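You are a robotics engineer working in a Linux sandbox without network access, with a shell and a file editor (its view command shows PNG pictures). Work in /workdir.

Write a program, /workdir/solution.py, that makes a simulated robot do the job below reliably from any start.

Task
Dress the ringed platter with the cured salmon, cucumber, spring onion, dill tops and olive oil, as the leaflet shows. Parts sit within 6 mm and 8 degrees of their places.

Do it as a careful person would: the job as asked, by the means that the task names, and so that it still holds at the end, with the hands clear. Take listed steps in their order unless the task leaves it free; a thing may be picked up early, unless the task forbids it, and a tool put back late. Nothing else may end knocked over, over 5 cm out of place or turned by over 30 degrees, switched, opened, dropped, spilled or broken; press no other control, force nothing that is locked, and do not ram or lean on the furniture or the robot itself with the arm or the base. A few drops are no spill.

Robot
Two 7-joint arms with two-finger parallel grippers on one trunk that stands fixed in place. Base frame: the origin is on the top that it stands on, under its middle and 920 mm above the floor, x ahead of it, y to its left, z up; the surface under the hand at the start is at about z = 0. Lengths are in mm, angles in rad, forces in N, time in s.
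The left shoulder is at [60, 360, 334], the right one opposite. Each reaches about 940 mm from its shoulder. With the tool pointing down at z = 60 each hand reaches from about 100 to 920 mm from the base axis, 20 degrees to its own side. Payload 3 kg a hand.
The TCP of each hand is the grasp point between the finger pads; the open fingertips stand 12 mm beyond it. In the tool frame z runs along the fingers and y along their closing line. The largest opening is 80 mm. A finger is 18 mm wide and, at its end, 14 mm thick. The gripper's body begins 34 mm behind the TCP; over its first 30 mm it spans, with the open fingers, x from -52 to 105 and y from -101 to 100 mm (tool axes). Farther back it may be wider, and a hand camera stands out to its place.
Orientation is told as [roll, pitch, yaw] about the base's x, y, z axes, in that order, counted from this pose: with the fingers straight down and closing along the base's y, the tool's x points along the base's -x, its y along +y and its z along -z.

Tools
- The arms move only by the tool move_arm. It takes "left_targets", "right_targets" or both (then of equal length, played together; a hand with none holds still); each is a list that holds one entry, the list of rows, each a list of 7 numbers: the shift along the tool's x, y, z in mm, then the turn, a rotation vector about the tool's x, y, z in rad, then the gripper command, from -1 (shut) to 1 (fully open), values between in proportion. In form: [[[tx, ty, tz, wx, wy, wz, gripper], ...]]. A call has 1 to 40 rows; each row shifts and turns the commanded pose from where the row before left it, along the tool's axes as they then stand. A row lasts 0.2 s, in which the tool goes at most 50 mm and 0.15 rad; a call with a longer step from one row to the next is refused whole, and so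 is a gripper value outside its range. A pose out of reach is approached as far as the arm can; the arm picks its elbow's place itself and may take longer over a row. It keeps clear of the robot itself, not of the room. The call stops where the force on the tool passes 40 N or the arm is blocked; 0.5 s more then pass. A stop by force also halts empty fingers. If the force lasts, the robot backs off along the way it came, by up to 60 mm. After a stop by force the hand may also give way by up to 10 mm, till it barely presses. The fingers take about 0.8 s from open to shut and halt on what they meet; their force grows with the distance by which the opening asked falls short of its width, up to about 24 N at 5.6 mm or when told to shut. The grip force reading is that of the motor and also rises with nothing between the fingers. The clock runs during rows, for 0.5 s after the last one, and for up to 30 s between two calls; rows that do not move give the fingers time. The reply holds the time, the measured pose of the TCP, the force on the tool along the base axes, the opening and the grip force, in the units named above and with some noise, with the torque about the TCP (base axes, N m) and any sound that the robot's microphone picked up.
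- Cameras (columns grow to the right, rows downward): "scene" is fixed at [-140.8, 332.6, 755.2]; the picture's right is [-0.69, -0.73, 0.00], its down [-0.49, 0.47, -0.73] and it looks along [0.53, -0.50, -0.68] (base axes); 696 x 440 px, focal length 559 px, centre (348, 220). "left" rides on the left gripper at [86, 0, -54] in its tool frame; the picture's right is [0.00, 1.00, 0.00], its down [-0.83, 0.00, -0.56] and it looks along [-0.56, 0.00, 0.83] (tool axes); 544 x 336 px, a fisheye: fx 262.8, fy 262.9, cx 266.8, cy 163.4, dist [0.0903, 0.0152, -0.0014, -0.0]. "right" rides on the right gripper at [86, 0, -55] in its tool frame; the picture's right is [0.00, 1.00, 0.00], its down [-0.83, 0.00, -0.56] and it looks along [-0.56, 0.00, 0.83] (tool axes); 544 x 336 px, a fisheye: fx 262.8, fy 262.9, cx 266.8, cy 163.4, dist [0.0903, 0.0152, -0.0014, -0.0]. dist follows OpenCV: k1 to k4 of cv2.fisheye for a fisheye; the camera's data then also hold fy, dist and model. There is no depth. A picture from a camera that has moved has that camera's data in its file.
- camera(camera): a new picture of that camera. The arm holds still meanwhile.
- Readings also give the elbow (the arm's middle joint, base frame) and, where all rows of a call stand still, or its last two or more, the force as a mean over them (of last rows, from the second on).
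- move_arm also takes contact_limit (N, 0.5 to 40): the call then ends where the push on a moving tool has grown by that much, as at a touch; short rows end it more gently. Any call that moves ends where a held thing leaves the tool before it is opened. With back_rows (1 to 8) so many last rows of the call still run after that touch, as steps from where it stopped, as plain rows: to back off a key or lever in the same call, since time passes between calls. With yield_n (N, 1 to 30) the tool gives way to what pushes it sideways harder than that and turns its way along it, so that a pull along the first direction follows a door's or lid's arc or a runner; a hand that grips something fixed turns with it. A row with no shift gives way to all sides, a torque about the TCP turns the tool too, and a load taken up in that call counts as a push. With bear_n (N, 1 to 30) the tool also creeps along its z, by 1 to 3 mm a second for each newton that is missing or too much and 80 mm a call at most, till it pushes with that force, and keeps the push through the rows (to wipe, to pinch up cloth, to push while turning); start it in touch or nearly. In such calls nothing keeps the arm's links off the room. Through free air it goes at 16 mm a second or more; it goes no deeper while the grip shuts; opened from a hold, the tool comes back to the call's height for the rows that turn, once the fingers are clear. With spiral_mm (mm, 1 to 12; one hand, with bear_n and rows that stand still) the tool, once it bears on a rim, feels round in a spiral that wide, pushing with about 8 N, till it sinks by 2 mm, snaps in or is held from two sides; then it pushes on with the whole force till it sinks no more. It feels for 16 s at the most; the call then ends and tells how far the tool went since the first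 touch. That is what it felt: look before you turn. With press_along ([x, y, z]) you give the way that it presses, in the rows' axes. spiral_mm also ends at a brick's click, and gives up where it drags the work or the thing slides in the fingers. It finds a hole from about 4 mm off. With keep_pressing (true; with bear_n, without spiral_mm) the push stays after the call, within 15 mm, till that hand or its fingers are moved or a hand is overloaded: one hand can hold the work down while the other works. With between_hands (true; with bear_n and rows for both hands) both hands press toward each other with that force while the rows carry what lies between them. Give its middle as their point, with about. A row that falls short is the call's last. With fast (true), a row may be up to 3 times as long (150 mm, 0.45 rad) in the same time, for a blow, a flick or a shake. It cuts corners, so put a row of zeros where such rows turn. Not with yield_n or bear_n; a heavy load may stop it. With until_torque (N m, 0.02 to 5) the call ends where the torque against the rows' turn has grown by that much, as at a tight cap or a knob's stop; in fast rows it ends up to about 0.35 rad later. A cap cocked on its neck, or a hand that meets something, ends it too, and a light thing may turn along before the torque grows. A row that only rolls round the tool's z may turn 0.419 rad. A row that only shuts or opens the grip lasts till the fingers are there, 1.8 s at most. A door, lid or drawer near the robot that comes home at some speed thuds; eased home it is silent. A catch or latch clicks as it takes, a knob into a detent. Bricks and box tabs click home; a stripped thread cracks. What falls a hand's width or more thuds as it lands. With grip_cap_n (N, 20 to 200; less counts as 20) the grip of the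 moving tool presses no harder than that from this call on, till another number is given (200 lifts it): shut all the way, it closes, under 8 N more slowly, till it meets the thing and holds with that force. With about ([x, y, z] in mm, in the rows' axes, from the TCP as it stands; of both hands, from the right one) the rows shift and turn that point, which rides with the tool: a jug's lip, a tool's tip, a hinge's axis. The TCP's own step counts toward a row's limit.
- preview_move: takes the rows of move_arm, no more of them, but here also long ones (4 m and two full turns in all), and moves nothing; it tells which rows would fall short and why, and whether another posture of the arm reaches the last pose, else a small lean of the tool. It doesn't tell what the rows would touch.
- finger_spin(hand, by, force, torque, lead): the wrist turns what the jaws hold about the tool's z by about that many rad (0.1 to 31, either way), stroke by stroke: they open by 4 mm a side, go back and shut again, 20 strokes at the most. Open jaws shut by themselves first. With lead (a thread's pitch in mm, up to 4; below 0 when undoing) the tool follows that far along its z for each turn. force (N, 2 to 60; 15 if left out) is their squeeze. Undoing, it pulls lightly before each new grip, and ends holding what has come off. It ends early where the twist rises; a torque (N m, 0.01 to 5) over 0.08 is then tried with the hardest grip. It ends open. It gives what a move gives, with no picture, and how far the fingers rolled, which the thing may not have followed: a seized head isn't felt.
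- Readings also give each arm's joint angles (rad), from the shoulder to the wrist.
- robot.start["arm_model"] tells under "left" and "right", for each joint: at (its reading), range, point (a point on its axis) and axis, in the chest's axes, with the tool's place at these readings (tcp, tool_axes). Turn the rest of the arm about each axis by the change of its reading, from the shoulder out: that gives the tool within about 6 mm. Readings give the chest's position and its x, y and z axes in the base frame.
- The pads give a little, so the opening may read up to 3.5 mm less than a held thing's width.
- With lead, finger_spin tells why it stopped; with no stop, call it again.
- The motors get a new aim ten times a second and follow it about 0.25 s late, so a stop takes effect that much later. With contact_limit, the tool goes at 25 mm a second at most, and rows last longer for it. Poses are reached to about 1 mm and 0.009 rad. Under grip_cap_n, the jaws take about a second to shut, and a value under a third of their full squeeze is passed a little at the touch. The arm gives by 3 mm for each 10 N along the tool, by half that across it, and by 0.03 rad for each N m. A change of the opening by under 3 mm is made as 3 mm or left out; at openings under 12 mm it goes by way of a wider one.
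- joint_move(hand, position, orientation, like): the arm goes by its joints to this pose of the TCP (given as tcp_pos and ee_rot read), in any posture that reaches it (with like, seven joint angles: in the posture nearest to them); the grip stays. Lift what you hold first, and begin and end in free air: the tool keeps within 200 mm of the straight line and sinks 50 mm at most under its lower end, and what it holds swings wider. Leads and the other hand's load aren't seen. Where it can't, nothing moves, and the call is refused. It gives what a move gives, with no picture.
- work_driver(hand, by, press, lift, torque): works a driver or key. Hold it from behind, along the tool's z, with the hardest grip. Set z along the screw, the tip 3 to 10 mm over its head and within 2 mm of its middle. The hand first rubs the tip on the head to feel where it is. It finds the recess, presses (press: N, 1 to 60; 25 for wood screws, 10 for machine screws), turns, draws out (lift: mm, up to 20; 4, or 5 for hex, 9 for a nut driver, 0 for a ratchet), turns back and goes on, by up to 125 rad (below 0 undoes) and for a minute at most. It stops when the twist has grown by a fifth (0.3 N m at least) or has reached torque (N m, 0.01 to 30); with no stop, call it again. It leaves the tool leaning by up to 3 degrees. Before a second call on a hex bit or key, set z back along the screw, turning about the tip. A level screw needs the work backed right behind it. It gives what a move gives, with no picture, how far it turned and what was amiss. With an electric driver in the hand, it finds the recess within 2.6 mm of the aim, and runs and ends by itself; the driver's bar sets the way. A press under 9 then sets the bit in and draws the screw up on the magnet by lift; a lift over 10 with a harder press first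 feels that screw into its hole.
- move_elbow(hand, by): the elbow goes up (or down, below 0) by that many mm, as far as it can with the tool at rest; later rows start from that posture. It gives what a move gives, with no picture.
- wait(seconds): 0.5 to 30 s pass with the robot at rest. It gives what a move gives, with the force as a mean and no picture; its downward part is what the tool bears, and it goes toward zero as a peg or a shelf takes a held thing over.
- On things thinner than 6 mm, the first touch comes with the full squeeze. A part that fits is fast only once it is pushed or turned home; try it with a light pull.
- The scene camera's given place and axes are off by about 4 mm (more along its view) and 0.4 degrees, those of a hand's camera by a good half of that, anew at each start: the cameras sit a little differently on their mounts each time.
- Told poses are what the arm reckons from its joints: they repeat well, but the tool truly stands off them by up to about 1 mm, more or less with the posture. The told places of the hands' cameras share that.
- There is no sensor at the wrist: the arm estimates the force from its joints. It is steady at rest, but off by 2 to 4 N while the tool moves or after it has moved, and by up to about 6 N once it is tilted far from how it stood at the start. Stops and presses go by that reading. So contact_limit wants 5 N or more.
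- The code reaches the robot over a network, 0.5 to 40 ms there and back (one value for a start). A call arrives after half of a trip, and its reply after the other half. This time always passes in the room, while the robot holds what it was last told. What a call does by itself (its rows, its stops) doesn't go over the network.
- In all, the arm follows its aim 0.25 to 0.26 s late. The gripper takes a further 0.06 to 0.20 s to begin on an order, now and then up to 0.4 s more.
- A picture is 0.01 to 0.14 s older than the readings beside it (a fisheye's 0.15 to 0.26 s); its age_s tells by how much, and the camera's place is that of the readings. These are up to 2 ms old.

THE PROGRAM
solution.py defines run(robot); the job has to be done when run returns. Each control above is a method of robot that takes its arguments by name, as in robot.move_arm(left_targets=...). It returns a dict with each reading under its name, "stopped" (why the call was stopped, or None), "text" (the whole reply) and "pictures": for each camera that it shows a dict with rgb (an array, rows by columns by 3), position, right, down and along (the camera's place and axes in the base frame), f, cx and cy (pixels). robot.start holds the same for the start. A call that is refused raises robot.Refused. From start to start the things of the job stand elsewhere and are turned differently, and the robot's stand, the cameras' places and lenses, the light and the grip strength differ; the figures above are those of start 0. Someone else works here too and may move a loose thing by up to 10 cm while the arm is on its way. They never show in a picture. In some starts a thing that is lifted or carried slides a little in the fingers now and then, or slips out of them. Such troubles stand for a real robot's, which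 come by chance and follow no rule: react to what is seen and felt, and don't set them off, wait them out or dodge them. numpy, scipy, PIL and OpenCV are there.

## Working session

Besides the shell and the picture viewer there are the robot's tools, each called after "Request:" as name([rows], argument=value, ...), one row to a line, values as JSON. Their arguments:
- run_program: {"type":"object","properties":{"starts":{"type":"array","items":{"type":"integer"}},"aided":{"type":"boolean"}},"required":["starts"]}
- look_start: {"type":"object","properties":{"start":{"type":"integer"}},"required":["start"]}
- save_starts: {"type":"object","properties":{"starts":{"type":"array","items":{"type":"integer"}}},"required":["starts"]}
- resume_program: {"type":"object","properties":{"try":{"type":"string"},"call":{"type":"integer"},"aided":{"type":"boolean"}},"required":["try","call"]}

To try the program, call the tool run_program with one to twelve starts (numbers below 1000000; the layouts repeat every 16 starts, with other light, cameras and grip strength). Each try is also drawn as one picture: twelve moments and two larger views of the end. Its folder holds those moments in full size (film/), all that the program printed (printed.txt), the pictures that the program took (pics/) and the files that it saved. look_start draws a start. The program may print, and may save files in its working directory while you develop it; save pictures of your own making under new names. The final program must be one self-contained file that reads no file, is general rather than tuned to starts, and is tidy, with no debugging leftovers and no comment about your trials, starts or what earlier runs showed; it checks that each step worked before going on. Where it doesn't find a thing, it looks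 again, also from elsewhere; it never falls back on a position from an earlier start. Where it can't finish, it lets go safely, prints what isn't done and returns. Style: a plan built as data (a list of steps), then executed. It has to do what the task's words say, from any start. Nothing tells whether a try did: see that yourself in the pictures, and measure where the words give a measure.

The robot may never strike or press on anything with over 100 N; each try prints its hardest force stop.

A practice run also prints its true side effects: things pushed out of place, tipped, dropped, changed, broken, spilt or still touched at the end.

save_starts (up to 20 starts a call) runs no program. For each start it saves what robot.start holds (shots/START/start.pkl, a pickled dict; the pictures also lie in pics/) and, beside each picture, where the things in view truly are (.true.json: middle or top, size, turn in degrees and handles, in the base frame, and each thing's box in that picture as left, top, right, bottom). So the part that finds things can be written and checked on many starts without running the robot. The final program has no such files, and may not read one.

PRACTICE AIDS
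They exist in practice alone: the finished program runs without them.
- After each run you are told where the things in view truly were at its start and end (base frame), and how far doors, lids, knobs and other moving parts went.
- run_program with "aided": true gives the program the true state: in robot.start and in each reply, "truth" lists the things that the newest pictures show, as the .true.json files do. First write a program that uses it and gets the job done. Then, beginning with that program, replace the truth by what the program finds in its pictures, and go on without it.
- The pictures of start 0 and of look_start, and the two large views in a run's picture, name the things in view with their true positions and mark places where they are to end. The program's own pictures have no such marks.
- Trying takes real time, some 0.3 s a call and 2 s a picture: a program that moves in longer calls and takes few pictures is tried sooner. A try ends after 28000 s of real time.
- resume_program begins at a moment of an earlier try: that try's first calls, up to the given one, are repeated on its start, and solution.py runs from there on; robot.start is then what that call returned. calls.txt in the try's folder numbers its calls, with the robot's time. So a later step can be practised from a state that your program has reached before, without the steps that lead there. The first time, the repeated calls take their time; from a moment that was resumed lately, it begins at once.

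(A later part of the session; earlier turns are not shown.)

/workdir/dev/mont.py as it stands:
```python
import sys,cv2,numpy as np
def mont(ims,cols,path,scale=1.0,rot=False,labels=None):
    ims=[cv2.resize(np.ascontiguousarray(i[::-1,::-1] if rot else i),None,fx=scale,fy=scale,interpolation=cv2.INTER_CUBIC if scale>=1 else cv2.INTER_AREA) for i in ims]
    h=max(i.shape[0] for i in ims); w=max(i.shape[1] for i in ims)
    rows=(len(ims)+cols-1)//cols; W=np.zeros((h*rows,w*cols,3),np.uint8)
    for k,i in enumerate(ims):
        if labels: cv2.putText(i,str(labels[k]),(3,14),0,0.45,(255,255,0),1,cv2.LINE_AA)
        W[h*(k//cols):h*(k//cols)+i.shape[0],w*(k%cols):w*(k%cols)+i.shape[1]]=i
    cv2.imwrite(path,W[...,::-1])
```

```bash
cd /workdir/dev; cat src/60_arm.py src/80_lookout.py
```

```text
# ---------------------------------------------------------------- moving an arm

BODY_MARGIN = 33.0    # what the robot keeps between its own links
ARMS_MARGIN = 12.0    # kept between the two arms on top of that
ROOM_MARGIN = 18.0    # kept from the things on the counter while travelling
TRAVEL_FLOOR = 50.0   # nothing travels lower than this
TOUCH_FORCE = 6.0     # the push on a moving tool that counts as a touch
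FELT_GRIP = 0.7       # the grip force that tells of something between the fingers
JOINT_WEIGHTS = np.array([1.0, 1.0, 1.0, 1.0, 0.7, 0.7, 0.45])
EASY_POSTURE = np.array([0, -0.3, 0, 2.3, 0, 1.1, 0])


def spill_room(tools, load):
    """By how many more degrees the load may tilt in each tool pose."""
    if load is None or load.kind is not OIL:
        return np.full(tools.shape[:-2], 180.0)
    return 9 - angle_between(tools[..., :3, :3] @ load.axis, UP) / DEG


class Arm:
    """One arm of the robot: its readings, its moves and the checks before them."""

    def __init__(self, robot, side, scene):
        self.robot, self.side, self.scene = robot, side, scene
        self.other = None
        self.load = None   # the part in the fingers, in the tool frame
        self.opening = 80.0       # the opening that frees that part
        self.error = np.zeros(3)  # how far the tool was last seen to stand off its reading
        self.shunned = []  # tool poses at which a grasp went wrong
        self.claimed = []  # postures that the other arm has to leave free
        start = robot.start
        self.chain = Chain(start["arm_model"][side], np.array(start["chest position"]))
        scene.columns.append(self.chain.shoulder[:2])
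        self.read(start)
        self.asked_gap = min(self.gap, 80.0)
        self.lens = Lens(start["pictures"][side])
        self.mount = inverse(self.tool) @ camera_pose(start["pictures"][side])
        self.fixtures = np.vstack([MAST, [*start["pictures"]["scene"]["position"], 25]])
        self.parked = EASY_POSTURE + [0, -0.25, 0, 0, 0, 0.25, 0]
        self.parked[0] = 0.8 * self.chain.signs[0] * np.sign(self.chain.shoulder[1])
        self.random = np.random.default_rng(0)

    def read(self, reply):
        turned = Rotation.from_euler("xyz", reply[f"{self.side}_ee_rot"]).as_matrix()
        self.tool = pose(reply[f"{self.side}_tcp_pos"], turned @ DOWNWARD)
        self.q = np.array(reply[f"{self.side}_joint angles"])
        self.gap = reply[f"{self.side}_finger_gap"]
        self.grip_force = reply[f"{self.side}_grip_force"]
        return reply

    # -- checks

    def other_balls(self, *postures, margin=ARMS_MARGIN):
        """The bulk of the rest of the robot, with the other arm in all of the postures."""
        chain = self.other.chain
        return np.vstack([np.c_[chain.balls(q), chain.radii + margin] for q in postures]
                         + [self.fixtures])

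    def body_gap(self, q, *other_postures):
        """The least gap between this arm and the rest of the robot, for each posture."""
        chain, rest = self.chain, self.other_balls(*other_postures)
        balls = chain.balls(q)
        moving = chain.owner >= 2
        return np.minimum(chain.own_gap(balls),
                          ball_gap(balls[..., moving, :], chain.radii[moving],
                                   rest[:, :3], rest[:, 3]))

    def column_gap(self, tools):
        hand = self.chain.hand
        return (self.scene.column_distance(carried(tools, hand[:, :3])) - hand[:, 3]).min(-1)

    def link_gap(self, q):
        """The least gap between the links behind the hand and the things on the counter."""
        links = (self.chain.owner >= 3) & (self.chain.owner <= 7)
        gaps = self.scene.distance(self.chain.balls(q)[..., links, :]) - self.chain.radii[links]
        return gaps.min(-1)

    def hand_gaps(self, tools, opening, but=()):
        """The least gaps of the fingers and of the hand's body, for each tool pose."""
        hand = self.chain.hand
        fingers = self.scene.distance(carried(tools, finger_points(opening)), but)
        body = self.scene.distance(carried(tools, hand[:, :3]), but) - hand[:, 3]
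        return fingers.min(-1), body.min(-1)

    def fits_at(self, tool):
        """Whether the wrist and the hand's body are clear in a tool pose near the present one."""
        wrist = (self.chain.owner >= 5) & (self.chain.owner <= 7)
        balls = carried(tool @ inverse(self.tool), self.chain.balls(self.q)[wrist])
        gaps = self.scene.distance(balls) - self.chain.radii[wrist]
        return min(gaps.min(), self.hand_gaps(tool, self.opening)[1]) > 0

    def travel_room(self, tools, load, but=()):
        """By how much the hand and its load exceed the room that they need to travel."""
        fingers = beads([((0, -46, 0), (0, 46, 0), 13)])
        balls = np.vstack([self.chain.hand, fingers] + ([load.balls()] if load else []))
        points = carried(tools, balls[:, :3])
        room = np.minimum(self.scene.distance(points, but) - ROOM_MARGIN,
                          points[..., 2] - TRAVEL_FLOOR)
        return (room - balls[:, 3]).min(-1)

    def headroom(self):
        """How far the hand can sink before it or its load meets something."""
        drops = np.arange(0.0, 600.0)
        balls = np.vstack([self.chain.hand, self.load.balls()])
        tools = shifted(self.tool, -drops[:, None] * UP)
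        gaps = (self.scene.distance(carried(tools, balls[:, :3])) - balls[:, 3]).min(-1)
        return drops[np.argmax(np.minimum(gaps, self.hand_gaps(tools, self.opening)[0]) < 2)]

    def slack(self, q):
        """By how much each posture exceeds all margins for travelling."""
        tools = self.chain.tool_pose(q)
        return np.stack([self.body_gap(q, self.other.q, *self.other.claimed) - BODY_MARGIN,
                         self.link_gap(q) - ROOM_MARGIN, self.travel_room(tools, self.load),
                         spill_room(tools, self.load)], -1)

    def ranked_postures(self, tools, costs, near):
        """Postures for the tool poses, the handiest first, in batches of (postures, numbers)."""
        for best in batches(np.argsort(costs)[:min(1000, np.isfinite(costs).sum())], 250):
            q, index = self.chain.postures(tools[best])
            way = norm((q - near) * JOINT_WEIGHTS)
            strain = 0.5 * np.abs(q[:, 2]) + 0.25 * np.abs(q[:, 4])
            strain += 3 * np.maximum(0.35 - self.chain.leeway(q), 0)
            for batch in batches(np.argsort(costs[best[index]] + 0.5 * way + strain)[:4000], 40):
                yield q[batch], best[index[batch]]

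    # -- travelling by the joints

    def route(self, goal):
        """Postures that lead to the goal by straight joint moves, or None."""
        floor = np.minimum(self.slack(np.array([self.q, goal])).min(0) - 2, -2)

        def passable(a, b):
            q = np.linspace(a, b, 3 + int(norm((b - a) * JOINT_WEIGHTS) / 0.04))
            path = self.chain.tool_pose(q)[:, :3, 3]
            stray = norm(path - np.linspace(path[0], path[-1], len(path))).max()
            sink = min(path[0, 2], path[-1, 2]) - path[:, 2].min()
            return stray < 150 and sink < 30 and (self.slack(q) > floor).all()

        if passable(self.q, goal):
            return [goal]
        ends = np.array([self.q, goal])
        outward = unit((self.chain.tool_pose(ends)[:, :3, 3] - self.chain.shoulder) * [1, 1, 0])
        nodes = [ends, EASY_POSTURE[None]]
        for shift in (UP * 120, UP * 60 + outward * 120):
            raised = self.chain.follow(ends, shift, 3)[0][:, 1:]
            nodes.append(np.linspace(raised[0], raised[1], 5).reshape(-1, 7))
        nodes = np.vstack(nodes)
        spread = self.random.uniform(0.05, 0.5, (400, 1)) * self.random.normal(size=(400, 7))
        extra = np.vstack([nodes[2:], self.level_postures(ends),
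                           nodes[self.random.integers(len(nodes), size=400)] + spread])
        extra = extra[self.chain.leeway(extra) > 0.08]
        nodes = np.vstack([ends] + [q[(self.slack(q) > 0).all(-1)] for q in batches(extra, 30)])
        lengths = norm((nodes[:, None] - nodes) * JOINT_WEIGHTS)
        costs = lengths + 0.15 * lengths ** 2 + 0.3
        costs[0, 1] = costs[1, 0] = np.inf
        checked = set()
        for _ in range(400):
            total, before = dijkstra(costs, indices=0, return_predecessors=True)
            if np.isinf(total[1]):
                break
            path = [1]
            while path[0] != 0:
                path.insert(0, before[path[0]])
            for a, b in zip(path, path[1:]):
                if (a, b) not in checked and not passable(nodes[a], nodes[b]):
                    costs[a, b] = costs[b, a] = np.inf
                    break
                checked.add((a, b))
            else:
                return list(nodes[path[1:]])
        return None

    def level_postures(self, ends):
        """Postures above the way between two others, with the tool tilted as at its end."""
        between = ends[0] + self.random.uniform(size=(40, 1)) * (ends[1] - ends[0])
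        tools, upward = self.chain.tool_pose(between), self.chain.tool_pose(ends[1])[2, :3]
        level = [swing(rotation @ upward, UP) @ rotation for rotation in tools[:, :3, :3]]
        spins = turn(UP, self.random.uniform(-1.45, 1.45, 40) ** 3)
        places = tools[:, :3, 3] + self.random.uniform((0, -40, 10), (90, 40, 80), (40, 3))
        q, index = self.chain.postures(pose(places, spins @ level))
        return q[np.argsort(norm((q - between[index]) * JOINT_WEIGHTS))[:160:2]]

    def joint_move(self, q, halvings=3):
        """Go to the posture in one move, or in shorter ones where the robot refuses that."""
        tool = self.chain.tool_pose(q)
        angles = Rotation.from_matrix(tool[:3, :3] @ DOWNWARD).as_euler("xyz")
        try:
            reply = self.robot.joint_move(hand=self.side, position=tool[:3, 3].tolist(),
                                          orientation=angles.tolist(), like=q.tolist())
        except self.robot.Refused as refusal:
            if not halvings:
                raise Setback(f"the {self.side} arm refused a move: {refusal}") from None
            self.joint_move((self.q + q) / 2, halvings - 1)
            self.joint_move(q, halvings - 1)
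        else:
            stopped = self.read(reply)["stopped"]
            if "left the tool" in str(stopped) and halvings and self.load and self.has_grip():
                self.joint_move(q, halvings - 1)
            elif stopped:
                raise Setback(f"the {self.side} arm {stopped}")

    def travel(self, goal):
        route = self.route(goal)
        if route is None:
            raise Setback(f"no clear way for the {self.side} arm")
        for q in route:
            self.joint_move(q)

    def travel_to_any(self, tools, costs):
        """Go to the handiest of the tool poses that is clear, and return its number."""
        setback, tries = Setback(f"no clear posture for the {self.side} arm"), 0
        roomy = (self.travel_room(tools, self.load) > 4) & (self.column_gap(tools) > BODY_MARGIN)
        hand, rest = self.chain.hand[::2], self.other_balls(self.other.q, *self.other.claimed)
        for batch in batches(np.flatnonzero(roomy), 200):
            gaps = ball_gap(carried(tools[batch], hand[:, :3]), hand[:, 3], rest[:, :3], rest[:, 3])
            roomy[batch] = gaps > BODY_MARGIN + 6
        for q, index in self.ranked_postures(tools, np.where(roomy, costs, np.inf), self.q):
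            clear = np.flatnonzero((self.slack(q) > 4).all(-1))
            if len(clear):
                try:
                    self.travel(q[clear[0]])
                    return index[clear[0]]
                except Setback as reason:
                    setback, tries = reason, tries + 1
                    if tries == 3:
                        break
        raise setback

    def park(self):
        """Go high up to the arm's own side, unless it is there."""
        if np.abs(self.q - self.parked).max() > 0.2:
            self.travel(self.parked)

    def take_the_floor(self):
        """Get the other arm out of the way."""
        try:
            self.other.park()
        except Setback:
            self.park()
            self.other.park()

    # -- straight moves and the grip

    def rows(self, target):
        """Rows for a straight move from where the tool is."""
        change = inverse(self.tool) @ target
        spin = rotation_vector(change[:3, :3])
        count = int(np.clip(np.ceil(max(norm(change[:3, 3]) / 5, norm(spin) / 0.05)), 1, 40))
        return [[*(rotation_matrix(-spin * k / count) @ change[:3, 3] / count).tolist(),
                 *(spin / count).tolist(), self.asked_gap / 40 - 1] for k in range(count)]

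    def play(self, rows, **options):
        return self.read(self.robot.move_arm(**{f"{self.side}_targets": [rows]}, **options))

    def move(self, target):
        """Go straight to the target, unless a touch stops the tool twice at the same place.

        Returns by how much the tool stays short of it.
        """
        short = np.inf
        for _ in range(5):
            stopped = self.play(self.rows(target), contact_limit=TOUCH_FORCE)["stopped"]
            before, short = short, norm((target - self.tool)[:3, 3])
            if short < (1.5 if stopped else 0.4) or short > before - 1.5:
                break
        return short

    def rest(self):
        self.read(self.robot.wait(seconds=0.5))

    def set_gap(self, gap):
        self.asked_gap = float(np.clip(gap, 0, 80))
        self.play([[0, 0, 0, 0, 0, 0, self.asked_gap / 40 - 1]])

    def squeeze(self, holds):
        """Close on a part, each time a little further, till the fingers hold it.

        A soft part keeps giving way, so each touch lowers the force that is asked for.
        """
        width, bite, least, step, most = holds.pinch
        gap = width - bite
        for _ in range(40):
            self.set_gap(gap)
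            force = self.grip_force
            if least < force < most:
                self.asked_gap = min(gap, self.gap + 0.8)
                return
            self.set_gap(min(holds.opening, gap + 11))
            if force >= most:
                self.rest()
                gap += 0.8
            elif force > FELT_GRIP:
                gap, least = gap - step, 0.85 * least
            else:
                gap -= 1.4 * step
            if gap < width / 2:
                break
        self.set_gap(holds.opening)
        raise Setback("the fingers found nothing to hold")

    def has_grip(self):
        """Whether the load is felt in the fingers, or at least seen there."""
        if self.grip_force < 1:
            self.rest()
        return (self.grip_force > 0.6
                or not is_gone(self.load.moved(self.tool), [self.look()], self.scene))

    def check_grip(self):
        if not self.has_grip():
            raise Setback("it has slipped out of the fingers")

    def check_unshifted(self, earlier):
        self.look()

    # -- looking

    def look(self):
        self.rest()
        picture = self.robot.camera(camera=self.side)["pictures"][self.side]
        own = self.chain.owner <= 5
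        bodies = np.vstack([np.c_[self.chain.balls(self.q), self.chain.radii][own],
                            self.other_balls(self.other.q, margin=0)])
        return View(picture, self.lens, self.tool, self.gap, bodies)

    def look_down(self, eye, bearing):
        """A picture straight down from `eye`, its long side about along the bearing."""
        options = [(side + off, lean) for side in (-90, 90) for off in (-30, 0, 30)
                   for lean in (38, 25)]
        rotations = np.array([attitude(bearing + yaw * DEG, lean * DEG) for yaw, lean in options])
        costs = np.array([abs(abs(yaw) - 90) / 20 - lean / 10 for yaw, lean in options])
        self.travel_to_any(pose(eye - rotations @ self.mount[:3, 3], rotations), costs)
        return self.look()

    def look_at(self, target, distance, slant, unlike=(), toward=()):
        self.go_to_see(target, distance, slant, unlike, toward)
        return self.look()

    def go_to_see(self, target, distance, slant, unlike, toward):
        """Aim the camera at the target from about that far, and about `slant` off the vertical.

        It looks from another side than the views in `unlike`, and by preference from
        one of the sides in `toward`.
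        """
        options = [(heading(side * DEG), step) for side in range(0, 360, 20) for step in range(7)]
        sides, steps = (np.array(column) for column in zip(*options))
        slants = np.interp(steps, (0, 4), (slant, max(slant, 58 * DEG)))[:, None]
        lines = np.sin(slants) * sides + np.cos(slants) * UP
        eyes = target + lines * (distance * (1 + 0.12 * steps))[:, None]
        costs = 1.2 * steps
        if len(toward):
            costs += 4 * np.min([angle_between(sides, side) for side in toward], 0) ** 2
        for view in unlike:
            costs += 9 * np.maximum(1.3 * slant - angle_between(lines, view.eye - target), 0)
        sight = np.linspace(target + 60 * lines, eyes, 16, axis=1)
        costs += 20 * (self.scene.column_distance(sight).min(-1) < 25)
        hand = self.other.chain.hand
        for tool in self.other.chain.tool_pose(np.array([self.other.q, *self.other.claimed[1:]])):
            costs += 3 * ramp(ball_gap(sight, 0, carried(tool, hand[:, :3]), hand[:, 3]), 12, 2)
        if self.scene.leaflet is not None:
            costs += 20 * (self.scene.leaflet_distance(sight).min(-1) < 10)
            aimed_at = [part for part in self.scene.parts if norm(part.middle - target) < 20]
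            near = target + circle(12, -3, 6)
            costs += [4 * self.scene.hides(near, eye, aimed_at).mean() for eye in eyes]
        turns = [(attitude(yaw * DEG, lean * DEG), abs(lean) / 80)
                 for yaw in range(0, 360, 20) for lean in range(-48, 49, 16)]
        rotations = np.array([rotation for rotation, _ in turns])
        tools = pose(eyes[:, None] - rotations @ self.mount[:3, 3], rotations)
        spot = self.lens.project(carried(inverse(tools @ self.mount), target[None])[..., 0, :])
        off = norm((spot - self.lens.centre - (0, 5)) / (190, 85))
        costs = costs[:, None] + [cost for _, cost in turns] + off ** 2
        self.travel_to_any(tools[off < 1], costs[off < 1])
# ---------------------------------------------------------------- keeping track of the counter

SURVEY_HEIGHT, SWEEP_HEIGHT = 440.0, 290.0
# Where to look for the platter: ahead of the robot first, then farther to the sides.
SURVEY_SPOTS = [[(480, -400), (340, -280), (480, -130), (340, 20)],
                [(480, 150), (340, 280), (340, -560)]]
# Where to look for the parts, counted from the platter.
SWEEP_SPOTS = [(130, -280), (-70, -330), (-40, -200), (130, -100), (-80, -10), (130, 80),
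               (-100, 170), (170, 260), (-60, 330), (200, 370)]


class Lookout:
    """Maps the counter with the hand cameras and keeps the map up to date."""

    def __init__(self, arms, scene):
        self.arms, self.scene = arms, scene
        self.sweeps = 0
        self.platter_lost = False

    def survey(self):
        arm, scene, views = self.arms[0], self.scene, []
        arm.take_the_floor()
        for spots in SURVEY_SPOTS:
            views += self.views_down([(x, y, SURVEY_HEIGHT) for x, y in spots], 90 * DEG)
            if self.find_platter(views):
                break
        else:
            raise Setback("the ringed platter is not to be seen")
        self.sweep(views)
        scene.unknown = 0.0

    def views_down(self, eyes, bearing):
        """Pictures straight down from as many of the places as a hand can reach."""
        views = []
        for eye in eyes:
            for arm in self.arms:
                with suppress(Setback):
                    arm.take_the_floor()
                    views.append(arm.look_down(np.array(eye, float), bearing))
                    break
        return views

    def find_platter(self, views):
        """Enter the platter and the leaflet in the scene, and tell whether they were found."""
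        scene = self.scene
        for middle, _ in sorted(find_discs(views), key=lambda disc: abs(disc[1] - PLATTER_RADIUS)):
            for arm in self.arms:
                arm.lens.white = platter_white(views, middle)
            leaflet = find_leaflet(views, middle)
            if leaflet is not None:
                scene.platter, scene.leaflet, scene.unknown = pose(middle), leaflet, DILL.height
                if self.calibrate(views):
                    return True
        return False

    def calibrate(self, survey):
        """Calibrate both cameras on the disc taken for the platter; tell whether it has rings."""
        scene, views = self.scene, list(survey)
        for arm in self.arms[::-1]:
            arm.take_the_floor()
            own = []
            for distance, slant in ((270, 15), (200, 35), (200, 35), (220, 30)):
                target = scene.platter[:3, 3] + PLATTER_RIM * UP
                with suppress(Setback):
                    own.append(arm.look_at(target, distance, slant * DEG, own[1:]))
            views += own
        lenses = [arm.lens for arm in self.arms if any(view.lens is arm.lens for view in views)]
        middle, scene.platter_radius = fit_rim(views, scene.platter[:3, 3], lenses)
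        for lens in lenses:
            lens.white = platter_white([view for view in views if view.lens is lens], middle)
        for view in views:
            view.masks.clear()
        clearness, bearing = ring_pattern(views[len(survey):], middle)
        scene.platter = pose(middle, turn(UP, bearing))
        return clearness > 0.04

    def sweep(self, earlier=()):
        """Look over the whole counter, from other places each time, and map it anew."""
        scene = self.scene
        middle = scene.platter[:3, 3] + 30 * min(self.sweeps, 1) * heading(2.4 * self.sweeps)
        self.sweeps += 1
        views = self.views_down([middle + (x, y, SWEEP_HEIGHT) for x, y in SWEEP_SPOTS], 0)
        views += earlier
        scene.rack = find_rack(views, scene)
        map_surfaces(views, scene)
        self.review(views, (90, middle[1] - 370), (760, middle[1] + 440))

    def review(self, views, low, high):
        """Between two corners, forget the loose parts that are gone and enter the new ones."""
        scene = self.scene
        for part in scene.loose_parts():
            inside = (part.middle[:2] > low).all() and (part.middle[:2] < high).all()
            if inside and is_gone(part, best_views(views, part.middle), scene):
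                scene.parts.remove(part)
        find_parts(views, scene, low, high)

    def views_of(self, point, distance, slant, sides):
        """A picture of the point for each entry of `sides`, which lists the sides to prefer."""
        views = []
        right, left = self.arms
        far = norm(point - right.chain.shoulder) > norm(point - left.chain.shoulder) + 130
        for toward in sides:
            for arm in (left, right) if right.load or far and not left.load else (right, left):
                with suppress(Setback):
                    arm.take_the_floor()
                    views.append(arm.look_at(point, distance, slant, views, toward))
                    break
        if len(views) < 2:
            raise Setback("no camera gets a look at a place")
        return views

    def platter_views(self, arms):
        """A picture from each of the hands where it is, set right by the platter's rim."""
        views = [arm.look() for arm in arms]
        errors = [register(view, self.scene) for view in views]
        for arm, error in zip(arms, errors):
            arm.error = np.zeros(3) if error is None else error
        self.platter_lost = len(views) > 1 and all(error is None for error in errors)
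        if self.platter_lost:
            raise Setback("the platter is not where it was")
        return views

    def views_round(self, point, distance=200, slant=45 * DEG):
        """Pictures of a point on the platter from three sides, set right by its rim."""
        views = self.views_of(point, distance, slant, [()] * 3)
        for view in views:
            register(view, self.scene)
        return views

    def centre_on_hole(self, roll):
        views = self.views_round(roll.at(SALMON.height), 175, 12 * DEG)
        measure_seated(roll, views, self.scene)

    def find_platter_again(self):
        scene, old = self.scene, self.scene.platter
        views = self.views_of(old[:3, 3], 330, 20 * DEG, [()] * 3)
        for middle, _ in find_discs(views):
            if norm(middle - old[:3, 3]) < 150:
                scene.platter = pose(middle, turn(UP, ring_pattern(views, middle)[1]))
                self.platter_lost = False
        for part in set(scene.parts) - set(scene.loose_parts()):
            part.foot = part.moved(scene.platter @ inverse(old)).foot

    def look_over_platter(self):
        """Take back the steps whose parts are no longer on the platter."""
        views = self.views_round(self.scene.platter[:3, 3] + 30 * UP, 260)
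        for part in self.scene.parts:
            if part.step and is_gone(part, views, self.scene):
                part.step = None

    def search_round(self, point):
        views = self.views_of(point * [1, 1, 0], 240, 28 * DEG, [()] * 4)
        self.review(views, point[:2] - 150, point[:2] + 150)

    def inspect(self, part):
        """Look closely at where the part was; return the part that is there now, or None."""
        scene, middle = self.scene, part.middle
        views = self.views_of(middle, 175, 32 * DEG, [()] * 3)
        scene.parts.remove(part)
        self.review(views, middle[:2] - 125, middle[:2] + 125)
        found = min(scene.loose_parts(), key=lambda other: norm(other.middle - middle), default=None)
        if found is None or norm(found.middle - middle) > 20:
            if is_gone(part, views, scene) or not measure(part, views, scene):
                return None
            scene.parts.append(found := part)
        found.inspected, found.failures = True, part.failures
        if found.kind is SALMON and found.tilt > 60 * DEG:
            views = self.views_of(middle, 150, 55 * DEG, [[found.axis], [-found.axis]])
            turned = flat_end_down(found, views)
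            found.foot, found.axis = turned.foot, turned.axis
        return found

    def inspect_lookalikes(self, kind):
        for part in self.scene.loose_parts():
            alike = (part.kind.colour, part.kind.slender) == (kind.colour, kind.slender)
            if alike and not part.inspected and part in self.scene.parts:
                self.inspect(part)
            if self.scene.loose_parts(kind):
                return

    def find(self, kind, near):
        """A loose part of the kind, freshly measured."""
        searches = [self.sweep, lambda: self.inspect_lookalikes(kind)]
        for _ in range(10):
            loose = self.scene.loose_parts(kind)
            if loose:
                part = self.inspect(min(loose, key=lambda p: (p.failures, norm(p.middle - near))))
                if part and part.kind is kind:
                    return part
            elif searches:
                searches.pop(0)()
        for part in self.scene.loose_parts():
            part.inspected = False
        raise Setback(f"no {kind.name} is to be seen")
```

```bash
cd /workdir/dev; cat x_dev.py rl.py k.sh t24.py; ls /workdir /workdir/tries 2>/dev/null | tail -30
```

```text
# ---- development wrapper
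import pickle,time,sys,copy,traceback
np.set_printoptions(precision=1,suppress=True,linewidth=200)
LOG=[];TR=[[]];CLOCK=[0];OUT=open('dev.txt','w')
def say(*a): print(f'{CLOCK[0]:6.0f} v{len(LOG)}',*a,file=OUT,flush=True)
def pp(p): return f'{p.kind.name[-4:]} {p.middle} t{p.tilt/DEG:.0f}' if p else 'None'
def near(p):
    T=[t for t in TR[0] if t['name'][-4:]==p.kind.name[-4:]]
    if not T: return ''
    t=min(T,key=lambda t:norm(p.middle-t['centre']));return f"| err {p.middle-t['centre']} T{t['tilt']}"
def raw(p): return p and (p.kind.name,p.foot,p.axis,p.step and PLAN.index(p.step))
def hook(cls,name,after=None,before=None):
    f=getattr(cls,name) if cls else globals()[name]
    def g(*a,**k):
        b=before and before(*a,**k)
        try: r=f(*a,**k)
        except Setback as e: say('  setback in',name,e);raise
        after and after(r,*a,**k);return r
    setattr(cls,name,g) if cls else globals().__setitem__(name,g)
_run=run;_print=print;SEEN=[]
def print(*a,**k):
    if k: return _print(*a,**k)
    say('PRINT',*a);SEEN.append(a)
    if len(SEEN)<4 or 'views' in a: _print(*a)
def run(robot):
    t0=time.time();C=[]
    for n in ('camera','move_arm','joint_move','wait'):
        def w(f=getattr(robot,n),n=n,**k):
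            d=f(**k);CLOCK[0]=d.get('time',CLOCK[0])
            if n=='camera': TR[0]=d.get('truth') or []
            if d.get('stopped'): say('  STOP',n,d['stopped'][11:75])
            return d
        setattr(robot,n,w)
    hook(Cook,'__init__',lambda r,s,*a:C.append(s))
    def view(r,s,picture,lens,tool,gap,bodies):
        arm=[a for a in C[0].arms if a.lens is lens][0];sc=C[0].scene
        tag=[f.name for f in traceback.extract_stack() if f.name not in('g','view','look','look_at','<listcomp>')][-3:]
        LOG.append(dict(picture=dict(picture,rgb=cv2.imencode('.png',picture['rgb'])[1]),tool=tool,gap=gap,bodies=bodies.astype(np.float32),tag=tag,side=arm.side,truth=TR[0],time=CLOCK[0],
            parts=[raw(p) for p in sc.parts],arms={a.side:dict(tool=a.tool,q=a.q,gap=a.gap,load=raw(a.load),opening=a.opening) for a in C[0].arms},step=STEP[0]))
    STEP=[None];hook(View,'__init__',view)
    def st(s,step): STEP[0]=PLAN.index(step);s.is_done(step) or say('==',describe(step))
    hook(Cook,'attempt',before=st)
    hook(Lookout,'sweep',lambda r,s,*a:say('sweep',len(s.scene.parts),[pp(p) for p in s.scene.loose_parts()]))
    hook(Lookout,'inspect',lambda r,s,p:say('inspect',pp(r),r and near(r),'n',len(s.scene.parts)))
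    hook(Lookout,'search_round',lambda r,s,p:say('search',p,len(s.scene.parts),pp(s.scene.parts[-1])))
    def desc(g,arms,p,seat):
        t=g.approach.tool;l=p.moved(inverse(t));h=carried(inverse(p.frame),t[None,:3,3])[0]
        say(f"plan {g.arm.side} {type(g.goal).__name__}{getattr(g.goal,'standing','')} cost {g.cost:.1f} lean {angle_between(t[:3,2],-UP)/DEG*np.sign(t[2,0]):.0f} axis {np.degrees(np.arctan2(l.axis[0],-l.axis[2])):.0f} h {h[2]:.0f} off {norm(h[:2]):.0f} w {g.holds.pinch.width}")
    hook(None,'plan_grasp',desc)
    hook(Arm,'set_gap',lambda r,s,*a:traceback.extract_stack()[-3].name=='squeeze' and (s.grip_force>.5 or s.asked_gap<33) and say('squeeze ask %.1f gap'%s.asked_gap,s.gap,'F',s.grip_force))
    hook(Arm,'move',lambda r,s,t,*a,**k:r>.8 and say('move short',(s.tool-t)[:3,3],'F',s.grip_force))
    hook(Arm,'travel');hook(Arm,'travel_to_any');hook(Cook,'take');hook(Cook,'deliver')
    def ft(r,guess,views,scene,doubt,but=()):
        who=traceback.extract_stack()[-3].name
        if who in('take','measure_seated','measure_load'): say(' fit',who,'moved',r[0].middle-guess.middle,'%.0f deg a%.2f'%(angle_between(r[0].axis,guess.axis)/DEG,r[1]),pp(r[0]),near(r[0]),*([a.error for a in C[0].arms] if who!='take' else []))
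    hook(None,'fit',ft)
    def state(arm,p=None):
        if p is None: robot.camera(camera=arm.other.side);p=arm.load.moved(arm.tool)
        T=[t for t in TR[0] if norm((np.array(t['centre'])-p.middle)[:2])<20];b=unit(p.belly*[1,1,0]);F=np.array([b,np.cross(UP,b)])
        d=[t for t in T if 'dill' in t['name']];s=[t for t in T if 'salmon' in t['name']]
        o=min((C[0].place(q) for q in PLAN[1:]),key=lambda q:norm((q-p.middle)[:2]))
        return ' '.join(f"{t['name'][0]} T{t['tilt']} {F@(t['centre']-o)} z{t['centre'][2]:.0f}" for t in d+s)
    def vf(s,part,step,w):
        try: vf0(s,part,step,w)
        finally:
            if part.kind is DILL and TR[0]: robot.wait(seconds=10);robot.camera(camera=w[-1].side);say('after',state(None,part))
    vf0=Cook.verify;Cook.verify=vf
    hook(Cook,'lower',lambda r,s,arm,t:arm.load.kind is DILL and TR[0] and say('lowered',state(arm)))
    def lg(s,arm,way):
        l=arm.load
        if l.kind is DILL:
            if l.moved(arm.tool).tilt<.3 and TR[0]: say('before',state(arm))
            T=[t for t in TR[0] if 'dill' in t['name'] and norm(t['centre']-l.moved(arm.tool).middle)<40];sd=np.degrees(np.arctan2(arm.tool[1,0],arm.tool[0,0]));b=l.moved(arm.tool).belly
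            say(f"release {arm.side} side {sd:.0f} gap {arm.gap} stem y {l.at(58)[1]:.1f} belly {(np.degrees(np.arctan2(b[1],b[0]))-sd+180)%360-180:.0f} spin",T and round((T[0]['yaw']-sd+180)%360-180))
    hook(Cook,'let_go',before=lg)
    hook(None,'is_gone',lambda r,p,*a:r and say('GONE',pp(p),traceback.extract_stack()[-3].name))
    EXTRA(locals())
    try: _run(robot)
    except Exception: say(traceback.format_exc());print(traceback.format_exc()[-600:])
    finally:
        sc=dict(vars(C[0].scene));sc['parts']=[raw(p) for p in sc['parts']]
        pickle.dump((LOG[:70],sc,{a.side:(a.lens.correction,a.lens.white) for a in C[0].arms}),open('log.pkl','wb'));[pickle.dump(LOG[i:i+70],open(f'log_{i:03d}.pkl','wb')) for i in range(70,len(LOG),70)];print(len(LOG),'views',round(time.time()-t0),'s');OUT.close()
def EXTRA(env): pass
"load the log of a dev run"
import pickle,glob,numpy as np,cv2,lib
from lib import *
from data import crop,overlay,compare
from mont import mont
np.set_printoptions(precision=1,suppress=True,linewidth=200)
KINDS={k.name:k for k in (OIL,CUP,CURL,SALMON,ONION,DILL)}
def cooked(r): return r and Part(KINDS[r[0]],r[1],r[2],step=None if r[3] is None else PLAN[r[3]])
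def pp(p): return f'{p.kind.name[-4:]} {p.middle} t{p.tilt/DEG:.0f}' if p else 'None'
class Run:
    def __init__(s,name):
        s.dir=sorted(glob.glob(f'/workdir/runs/*{name}' if '_' in str(name) else f'/workdir/runs/*_start{name}'))[-1]
        s.L,s.sc,s.cal=pickle.load(open(s.dir+'/log.pkl','rb'));s.lens={}
        for f in sorted(glob.glob(s.dir+'/log_*.pkl')): s.L+=pickle.load(open(f,'rb'))
    def view(s,k):
        e=s.L[k];p=dict(e['picture'],rgb=cv2.imdecode(e['picture']['rgb'],1))
        if e['side'] not in s.lens:
            l=s.lens[e['side']]=Lens(p);l.correction,l.white=s.cal[e['side']]
        return View(p,s.lens[e['side']],e['tool'],e['gap'],e['bodies'])
    def scene(s,k=None):
        d=dict(s.sc);d['parts']=[cooked(r) for r in (d['parts'] if k is None else s.L[k]['parts'])]
        return Scene(**{k:v for k,v in d.items() if k in Scene.__dataclass_fields__})
    def where(s,tag): return [k for k,e in enumerate(s.L) if tag in e['tag']]
    def truth(s,k,p):
        T=[t for t in s.L[k]['truth'] if t['name'][-4:]==p.kind.name[-4:] and norm(p.middle-t['centre'])<30]
        return min(T,key=lambda t:norm(p.middle-t['centre'])) if T else None
    def cook(s,k):
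        "a Cook on a kinematic stand-in, in the state of view k"
        import sim
        n=int(s.dir.split('start')[-1]);rb=sim.Fake(n);rb.note=print;e=s.L[k]
        Arm.has_grip=lambda s:True;c=Cook(rb,PLAN);cols=c.scene.columns;vars(c.scene).update(vars(s.scene(k)));c.scene.columns=cols
        for a in c.arms:
            d=e['arms'][a.side];rb.d[a.side+'_finger_gap']=d['gap'];a.read(rb.put(a.side,d['q']));a.load=cooked(d['load']);a.opening=d['opening'];a.asked_gap=min(d['gap'],80)
        return c
#!/bin/bash
# k.sh run kindword [exclude]: the log of the steps with that word
awk -v w="$2" '/ == /{on=index($0,w)} on' /workdir/runs/$1/dev.txt | grep -v -E "setback in|fit take|changed by as|the force on the tool changed|sweep|move short \[[- ]*[01]\.[0-9 ][- ]*[01]\.[0-9 ][- ]*[01]\.[0-9 ]?\]|${3:-zzzz}" | sed -E 's/ +/ /g; s/^ ?[0-9]+ //; s/\[ /[/g; s/fit measure_load moved/ML/; s/fit measure_seated moved/MS/; s/\] \[[-0-9. ]*\]$/]/; s/(T[0-9]+) \[.*/\1/; s/PRINT the [a-z ]* on /P /; s/ n 1[0-9]$//' | python3 -c "
import sys,re
last=''
for l in sys.stdin:
    l=l.rstrip();m=re.search(r'squeeze ask (\S+) gap (\S+) F (\S+)',l)
    if m: print(' '+'/'.join(m.groups()),end='');continue
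    if ' ML ' in l and l.split()[:2]==last.split()[:2]: continue
    print('\n'+l[:120],end='');last=l
print()"
import sys
from rl import *
ims=[];labs=[]
for w in sys.argv[1:]:
    if '_' in w: r=Run(w);continue
    k=int(w);e=r.L[k];v=r.view(k);sc=r.scene(k);err=register(v,sc)
    H=[s for s,a in e['arms'].items() if a['load']]
    if H: a=e['arms'][H[0]];p=cooked(a['load']).moved(a['tool'])
    else: p=sc.parts[-1]
    im,to=crop(v,p.at(34),52,330)
    a,b=to(np.array([p.foot,p.at(72)]));
    for s in np.linspace(0,1,10): cv2.circle(im,tuple((a+s*(b-a)).round().astype(int).tolist()),1,(255,0,255),-1)
    ims.append(im);labs.append(w)
mont(ims,4,'../v/a.png',labels=labs)
/workdir:
dev
pics
runs
shots
solution.py
start0
tr.py
v
```

```bash
cd /workdir/dev; sed -n 1,175p src/50_counter.py
```

```text
# ---------------------------------------------------------------- mapping the counter


def brightness(view):
    return view.rgb.min(-1)


def ring_pattern(views, middle):
    """How clearly six rings stand round `middle`, and the bearing of the foremost one."""
    bearings = np.arange(-30, 30, 0.5) * DEG
    centres = middle + RING_CIRCLE * heading(bearings[:, None] + np.arange(6) * np.pi / 3)
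    radii = RING_RADIUS + np.array([-3.0, 0.0, 3.0])[:, None, None]
    points = centres[:, :, None, None] + circle(radii, RING_TOP, 24)
    level = np.log(consensus(views, points, brightness) + 10)
    ridge = np.clip(level[:, :, 1] - level[:, :, ::2].mean(2), -0.1, 0.1).mean((1, 2))
    return ridge.max() - np.median(ridge), bearings[np.argmax(ridge)]


def find_discs(views):
    """Middle and radius of each pale disc that is about as large as the platter."""
    level = consensus(views, map_points(PLATTER_RIM), brightness)
    pale = ramp(level / np.percentile(level, 93), 0.35, 0.6).astype(np.float32)
    radius = norm(np.stack(np.mgrid[-45:46, -45:46], -1)) * MAP_CELL
    inside, around = radius < PLATTER_RADIUS - 2, np.abs(radius - PLATTER_RADIUS - 9) < 7
    score = cv2.filter2D(pale, -1, inside / inside.sum() - around / around.sum())
    peaks = (score == ndimage.maximum_filter(score, 50)) & (score > 0.55)
    for middle in map_points(0)[peaks]:
        with suppress(Setback):
            yield fit_rim(views, middle)


def rim_edges(view, middle, radius, reach):
    """Where a pale disc's rim is seen: directions from its middle, pixels and pixel normals."""
    outward = circle(1.0, 0, 120)
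    steps = np.linspace(-reach, reach, 61)
    points = middle + PLATTER_RIM * UP + outward[:, None] * (radius + steps)[:, None]
    spots = view.project(points)
    level = sample(brightness(view), spots)
    fall = -ndimage.gaussian_filter1d(level, 2.0, order=1) / np.percentile(level, 75)
    edge = spots[np.arange(len(spots)), fall.argmax(1)]
    good = view.shows(points, spots).all(1) & (level[:, -1] < 0.45 * level[:, 0])
    good &= fall.max(1) > 0.5 * np.percentile(fall.max(1), 75)
    along = unit(np.roll(spots[:, 30], 1, 0) - np.roll(spots[:, 30], -1, 0))
    return outward[good], edge[good], (along[:, ::-1] * [1, -1])[good]


def fit_rim(views, middle, lenses=()):
    """Middle and radius of a pale disc. The `lenses` are calibrated on its rim as well."""
    def residuals(values, edges):
        for k, lens in enumerate(lenses):
            offset = values[3 + 6 * k:9 + 6 * k]
            lens.correction = pose(2.0 * offset[:3], rotation_matrix(0.25 * DEG * offset[3:]))
        misses = [((view.project([*values[:2], PLATTER_RIM] + values[2] * outward) - edge)
                   * normals).sum(-1) for view, (outward, edge, normals) in zip(views, edges)]
        known = [0.5 * len(lenses) * (values[2] - PLATTER_RADIUS)] * 40
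        return np.concatenate(misses + [known, values[3:]])

    values = np.r_[middle[:2], PLATTER_RADIUS, np.zeros(6 * len(lenses))]
    for reach in (14, 7, 4):
        edges = [rim_edges(view, np.r_[values[:2], 0], values[2], reach) for view in views]
        if sum(len(edge[0]) for edge in edges) < 60:
            raise Setback("the rim of the platter does not show")
        values = least_squares(residuals, values, args=(edges,), loss="soft_l1").x
    return np.r_[values[:2], 0], values[2]


def register(view, scene):
    """Shift a view so that it shows the platter's rim where it is known to be.

    Returns the shift, which is how far the hand truly stands off, or None if the rim is not there.
    """
    middle, total = scene.platter[:3, 3], np.zeros(3)
    for reach in (5, 3):
        outward, edge, normals = rim_edges(view, middle - total, scene.platter_radius, reach)
        points = middle + PLATTER_RIM * UP + scene.platter_radius * outward
        clear = ~scene.hides(points, view.eye)

        def misses(shift):
            across = ((view.project(points - shift) - edge) * normals).sum(-1)
            return np.r_[across[clear], shift]

        found = least_squares(misses, total, loss="cauchy", f_scale=0.7)
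        if (np.abs(found.fun) < 1).sum() < 18:
            return None
        total = found.x
    view.told = shifted(view.told, total)
    return total


def platter_white(views, middle):
    points = middle + circle(np.array([10, 55, 68, 80])[:, None, None], PLATTER_FLOOR, 36)
    colours = [sample(view.rgb, view.project(points))[view.shows(points)] for view in views]
    return np.median(np.vstack(colours), 0)


def best_rectangle(evidence, middle):
    """Frame and sides of the rectangle round `middle` that takes in the most of a map."""
    step, half = 2.0, 130
    grid = np.moveaxis(step * np.mgrid[-half:half + 1, -half:half + 1, :1], 0, -1)[:, :, 0]
    found = []
    for bearing in np.arange(-45, 45) * DEG:
        frame = pose(middle, turn(UP, bearing))
        image = map_lookup(evidence, carried(frame, grid))
        spans = np.array([(half - 15, half + 15)] * 2)
        for axis in (0, 1, 0, 1):
            total = np.cumsum(np.moveaxis(image, axis, 0)[:, slice(*spans[1 - axis])].sum(1))
            spans[axis] = total[:half].argmin() + 1, half + total[half:].argmax() + 1
        centre = pose([*(step * (spans.mean(1) - half - 0.5)), 0])
        found.append((np.ptp(total[spans[1] - 1]), frame @ centre, step * np.ptp(spans, axis=1)))
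    return max(found, key=lambda entry: entry[0])[1:]


def find_leaflet(views, platter):
    """The frame at the middle of the leaflet's lower edge, or None."""
    cells = map_points(3)
    pale = (coloured(views, cells, "pale") > 0.6) & (cells[..., 0] > platter[0] + 110)
    pale &= np.abs(cells[..., 1] - platter[1]) < 330
    pale = ndimage.binary_opening(pale, np.ones((5, 25)))
    columns = np.flatnonzero(pale.any(0))
    edge = cells[pale.argmax(0)[columns], columns]
    normals = heading(np.arange(-30, 30.1, 0.5) * DEG)
    depths = normals @ edge.T
    if len(edge) < 80:
        return None
    on_line = np.abs(depths - np.median(depths, 1)[:, None]) < 2.5
    best = np.argmax(ndimage.gaussian_filter1d(on_line.mean(1), 1.5))
    if on_line[best].sum() < 70:
        return None
    ends = edge[np.abs(depths[best] - np.median(depths[best])) < 9][[0, -1]]
    return pose(ends.mean(0) * [1, 1, 0], swing(np.eye(3)[0], normals[best] + [0, 1e-5, 0]))


def find_rack(views, scene):
    """The frame of the wooden rack, or None."""
    cells = map_points(RACK_SIZE[2])
    wood = coloured(views, cells, "wood").astype(np.float32)
    window = np.stack(np.mgrid[-42:43, -42:43], -1) * MAP_CELL
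    best = (0.55, None)
    for bearing in np.arange(0, 180, 1.5) * DEG:
        off = rectangle_distance(window @ turn(UP, bearing)[:2, :2], RACK_SIZE)
        inside, around = ramp(off, 1.5, -1.5), between(off, 0, 15, 1.5)
        score = cv2.filter2D(wood, -1, inside / inside.sum() - around / around.sum())
        score *= scene.in_work_area(cells)
        if score.max() > best[0]:
            place = cells[np.unravel_index(score.argmax(), score.shape)] * [1, 1, 0]
            best = (score.max(), pose(place, turn(UP, bearing)))
    return best[1]


def map_surfaces(views, scene):
    """Enter other plates, the cutting boards and the bare counter in the scene."""
    scene.plates = [(middle[:2], radius, PLATE_TOP) for middle, radius in find_discs(views)
                    if norm(middle - scene.platter[:3, 3]) > PLATTER_RADIUS]
    cells = map_points(BOARD_TOP)
    free = (scene.leaflet_distance(cells) > 12) & (scene.column_distance(cells) > 45)
    for middle, radius, _ in scene.discs():
        free &= norm(cells[..., :2] - middle) > radius + 8
    dark = coloured(views, cells, "dark")
    grey = consensus(views, cells, lambda view: np.maximum(view.mask("dark"), view.mask("grey")))
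    scene.boards = np.full(MAP_SHAPE, 200.0)
    for colour in ("white", "blue"):
        evidence = np.where(free, coloured(views, cells, colour) - grey - 0.05, -1.0)
        seeds = ndimage.uniform_filter(evidence, 25) * scene.in_work_area(cells)
        while seeds.max() > 0.55:
            seed = np.unravel_index(seeds.argmax(), MAP_SHAPE)
            frame, sides = best_rectangle(evidence, cells[seed])
            off = rectangle_distance(carried(inverse(frame), cells), sides)
            seeds[off < 40] = 0
            if grey[off < -5].mean() < 0.2 and dark[np.abs(off - 10) < 5].mean() > 0.3:
                scene.boards = np.minimum(scene.boards, off)
    scene.bare = MAP_CELL * ndimage.distance_transform_edt((dark > 0.3) & (scene.boards > 0))
```

```bash
cd /workdir/dev; grep -n -E "STOP|PRINT" ../runs/057_start157/dev.txt | grep -v "changed by as" | head; ./k.sh 057_start157 "oil" | head -40; grep -n -i -E "40|left the tool" ../runs/057_start157/calls.txt | head -5 | cut -c1-300
```

```text
9:   152 v26   STOP joint_move ght hand): the held thing left the tool; the commanded pose is n
13:   154 v27 PRINT the olive oil dish on the middle ring: the right arm stopped (right hand): the held thing left the tool; the commanded pose is now the measured one
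31:   273 v49   STOP move_arm row 13 (right hand): the held thing left the tool; the commanded
62:   526 v92   STOP move_arm row 1 (right hand): the force on the tool passed its limit at 40
116:   875 v142   STOP move_arm row 1 (left hand): the held thing left the tool; the commanded p
118:   877 v142   STOP move_arm row 1 (left hand): the held thing left the tool; the commanded p
193:  1328 v204   STOP move_arm row 1 (left hand): the held thing left the tool; the commanded p
237:  1655 v247 PRINT 247 views 1976 s

v22 == the olive oil dish on the middle ring
v25 inspect dish [364.3 -400.1 21.5] t0
v25 plan right Seat cost 0.8 lean 6 axis 6 h 22 off 0 w 48.0 45.0/48.5/22.3
v26 STOP joint_move ght hand): the held thing left the tool; the commanded pose is n
v27 GONE dish [388.8 -294.5 78.1] t0 has_grip
v27 P the middle ring: the right arm stopped (right hand): the held thing left the tool; the commanded pose is now the m
v28 GONE dish [388.8 -294.5 78.1] t0 has_grip
v31 GONE dish [349.5 -119.8 22.5] t0 measure_seated
v35 search [388.8 -294.5 78.1] 16 dish [390.8 -329. 17.6] t20
v35 == the olive oil dish on the middle ring
v38 inspect dish [391. -329.2 17.2] t19
v38 plan right Seat cost 0.2 lean 19 axis -0 h 22 off 0 w 48.0 45.0/47.9/19.0
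v41 ML [-0.4 1.4 -1.3] 0 deg a0.28 dish [349.8 -118.6 77. ] t0 [0.1 0.2 0.2]
v43 ML [-1. -1.4 0.7] 0 deg a0.52 dish [348.1 -120.6 33.8] t0 [0.2 0.5 0.3]
v45 MS [-1.4 0.7 -0. ] 0 deg a0.60 dish [348.2 -119.4 22.6] t0 [0.2 0.2 0.5]
40:40 58.5 s joint_move
87:87 140.2 s move_arm
140:140 209.6 s move_arm
166:166 240.7 s wait
167:167 240.8 s camera
```

```bash
cd /workdir/dev; ./k.sh 057_start154 "dill top on ring 5"; ./k.sh 057_start167 "dill top on ring 5"; grep -h PRINT ../runs/057*/dev.txt | cut -c1-150
```

```text
v232 == the dill top on ring 5
v235 MS [-0.3 -0.2 -0. ] 0 deg a0.59 roll [318.1 -179.1 34.1] t0 | err [-1.9 -0.1 1.1] T0
v238 inspect top [624.4 141.8 9.1] t78 | err [0.4 -1.2 3.1] T78
v238 plan left StopoverFalse cost 7.0 lean -16 axis -92 h 58 off 4 w 34.8 32.7/33.0/0.0 32.1/32.2/1.4 31.7/32.0/2.5 31.3/31.8/3.4
v239 release left side 0 gap 31.8 stem y 0.0 belly 137 spin []
v242 inspect top [709.9 191.8 9.7] t78 | err [-1.1 -1.2 3.7] T78
v242 plan left Seat cost 2.9 lean 30 axis -48 h 61 off 4 w 32.8 31.8/31.8/0.1 31.2/31.0/1.3 30.8/31.0/0.7 30.3/30.5/1.7 29.9/30.2/2.4
v245 ML [-0.6 -1. -0.4] 1 deg a0.86 top [499.2 -120. 186.2] t1 | err [2.2 -0. 0.2] T1
v246 STOP move_arm row 1 (left hand): the held thing left the tool; the commanded p
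v247 STOP move_arm row 1 (left hand): the held thing left the tool; the commanded p
v248 lowered d T4
v249 lowered d T3
v250 before d T6
v250 release left side -51 gap 30.0 stem y 1.1 belly -179 spin -149
v254 after d T8
v257 PRINT 257 views 1953 s

v239 == the dill top on ring 5
v242 MS [-0.6 2. 0. ] 0 deg a0.55 roll [319.4 -178.5 34. ] t0 | err [-2.6 0.5 1. ] T0
v245 inspect top [597.8 101.5 9.2] t79 | err [-0.2 -1.5 3.2] T78
v245 plan left Seat cost 3.9 lean 25 axis -54 h 61 off 4 w 32.8 31.8/31.9/0.1 31.2/31.2/0.2 30.7/31.0/1.5 30.3/30.7/2.5 29.9/30.7/2.4
v248 ML [0.7 -0.5 -0.5] 1 deg a0.79 top [501.5 -119.8 185.8] t1 | err [3.5 0.2 0.8] T1
v249 GONE top [320.2 -177.9 108.9] t0 has_grip
v249 P ring 5: it has slipped out of the fingers
v249 == the dill top on ring 5
v251 ML [-0.9 2.1 0.7] 6 deg a0.85 top [499.6 -118.9 187.1] t6 | err [3.6 1.1 1.1] T6
v254 lowered d T2
v255 lowered d T2
v256 before d T5
v256 release left side -66 gap 30.0 stem y 1.4 belly -170 spin -139
v260 after d T6
v263 PRINT 263 views 2018 s
   743 v117 PRINT the salmon roll on ring 5: it has slipped out of the fingers
  1470 v225 PRINT the dill top on ring 5: it has slipped out of the fingers
  1562 v239 PRINT 239 views 1929 s
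  1586 v227 PRINT 227 views 1914 s
   654 v109 PRINT the cucumber curl on ring 6: it has slipped out of the fingers
  1628 v257 PRINT 257 views 1953 s
  1569 v230 PRINT 230 views 1898 s
   656 v109 PRINT the salmon roll on ring 3: the salmon roll is not where it was
  1478 v229 PRINT 229 views 1769 s
   154 v27 PRINT the olive oil dish on the middle ring: the right arm stopped (right hand): the held thing left the tool; the commanded pose is now th
  1655 v247 PRINT 247 views 1976 s
  1654 v246 PRINT 246 views 2000 s
  1493 v219 PRINT 219 views 1864 s
  1753 v257 PRINT 257 views 2062 s
  1341 v215 PRINT 215 views 1668 s
  1658 v233 PRINT 233 views 1983 s
   148 v27 PRINT the olive oil dish on the middle ring: it has slipped out of the fingers
  1621 v249 PRINT the dill top on ring 5: it has slipped out of the fingers
  1718 v263 PRINT 263 views 2018 s
```

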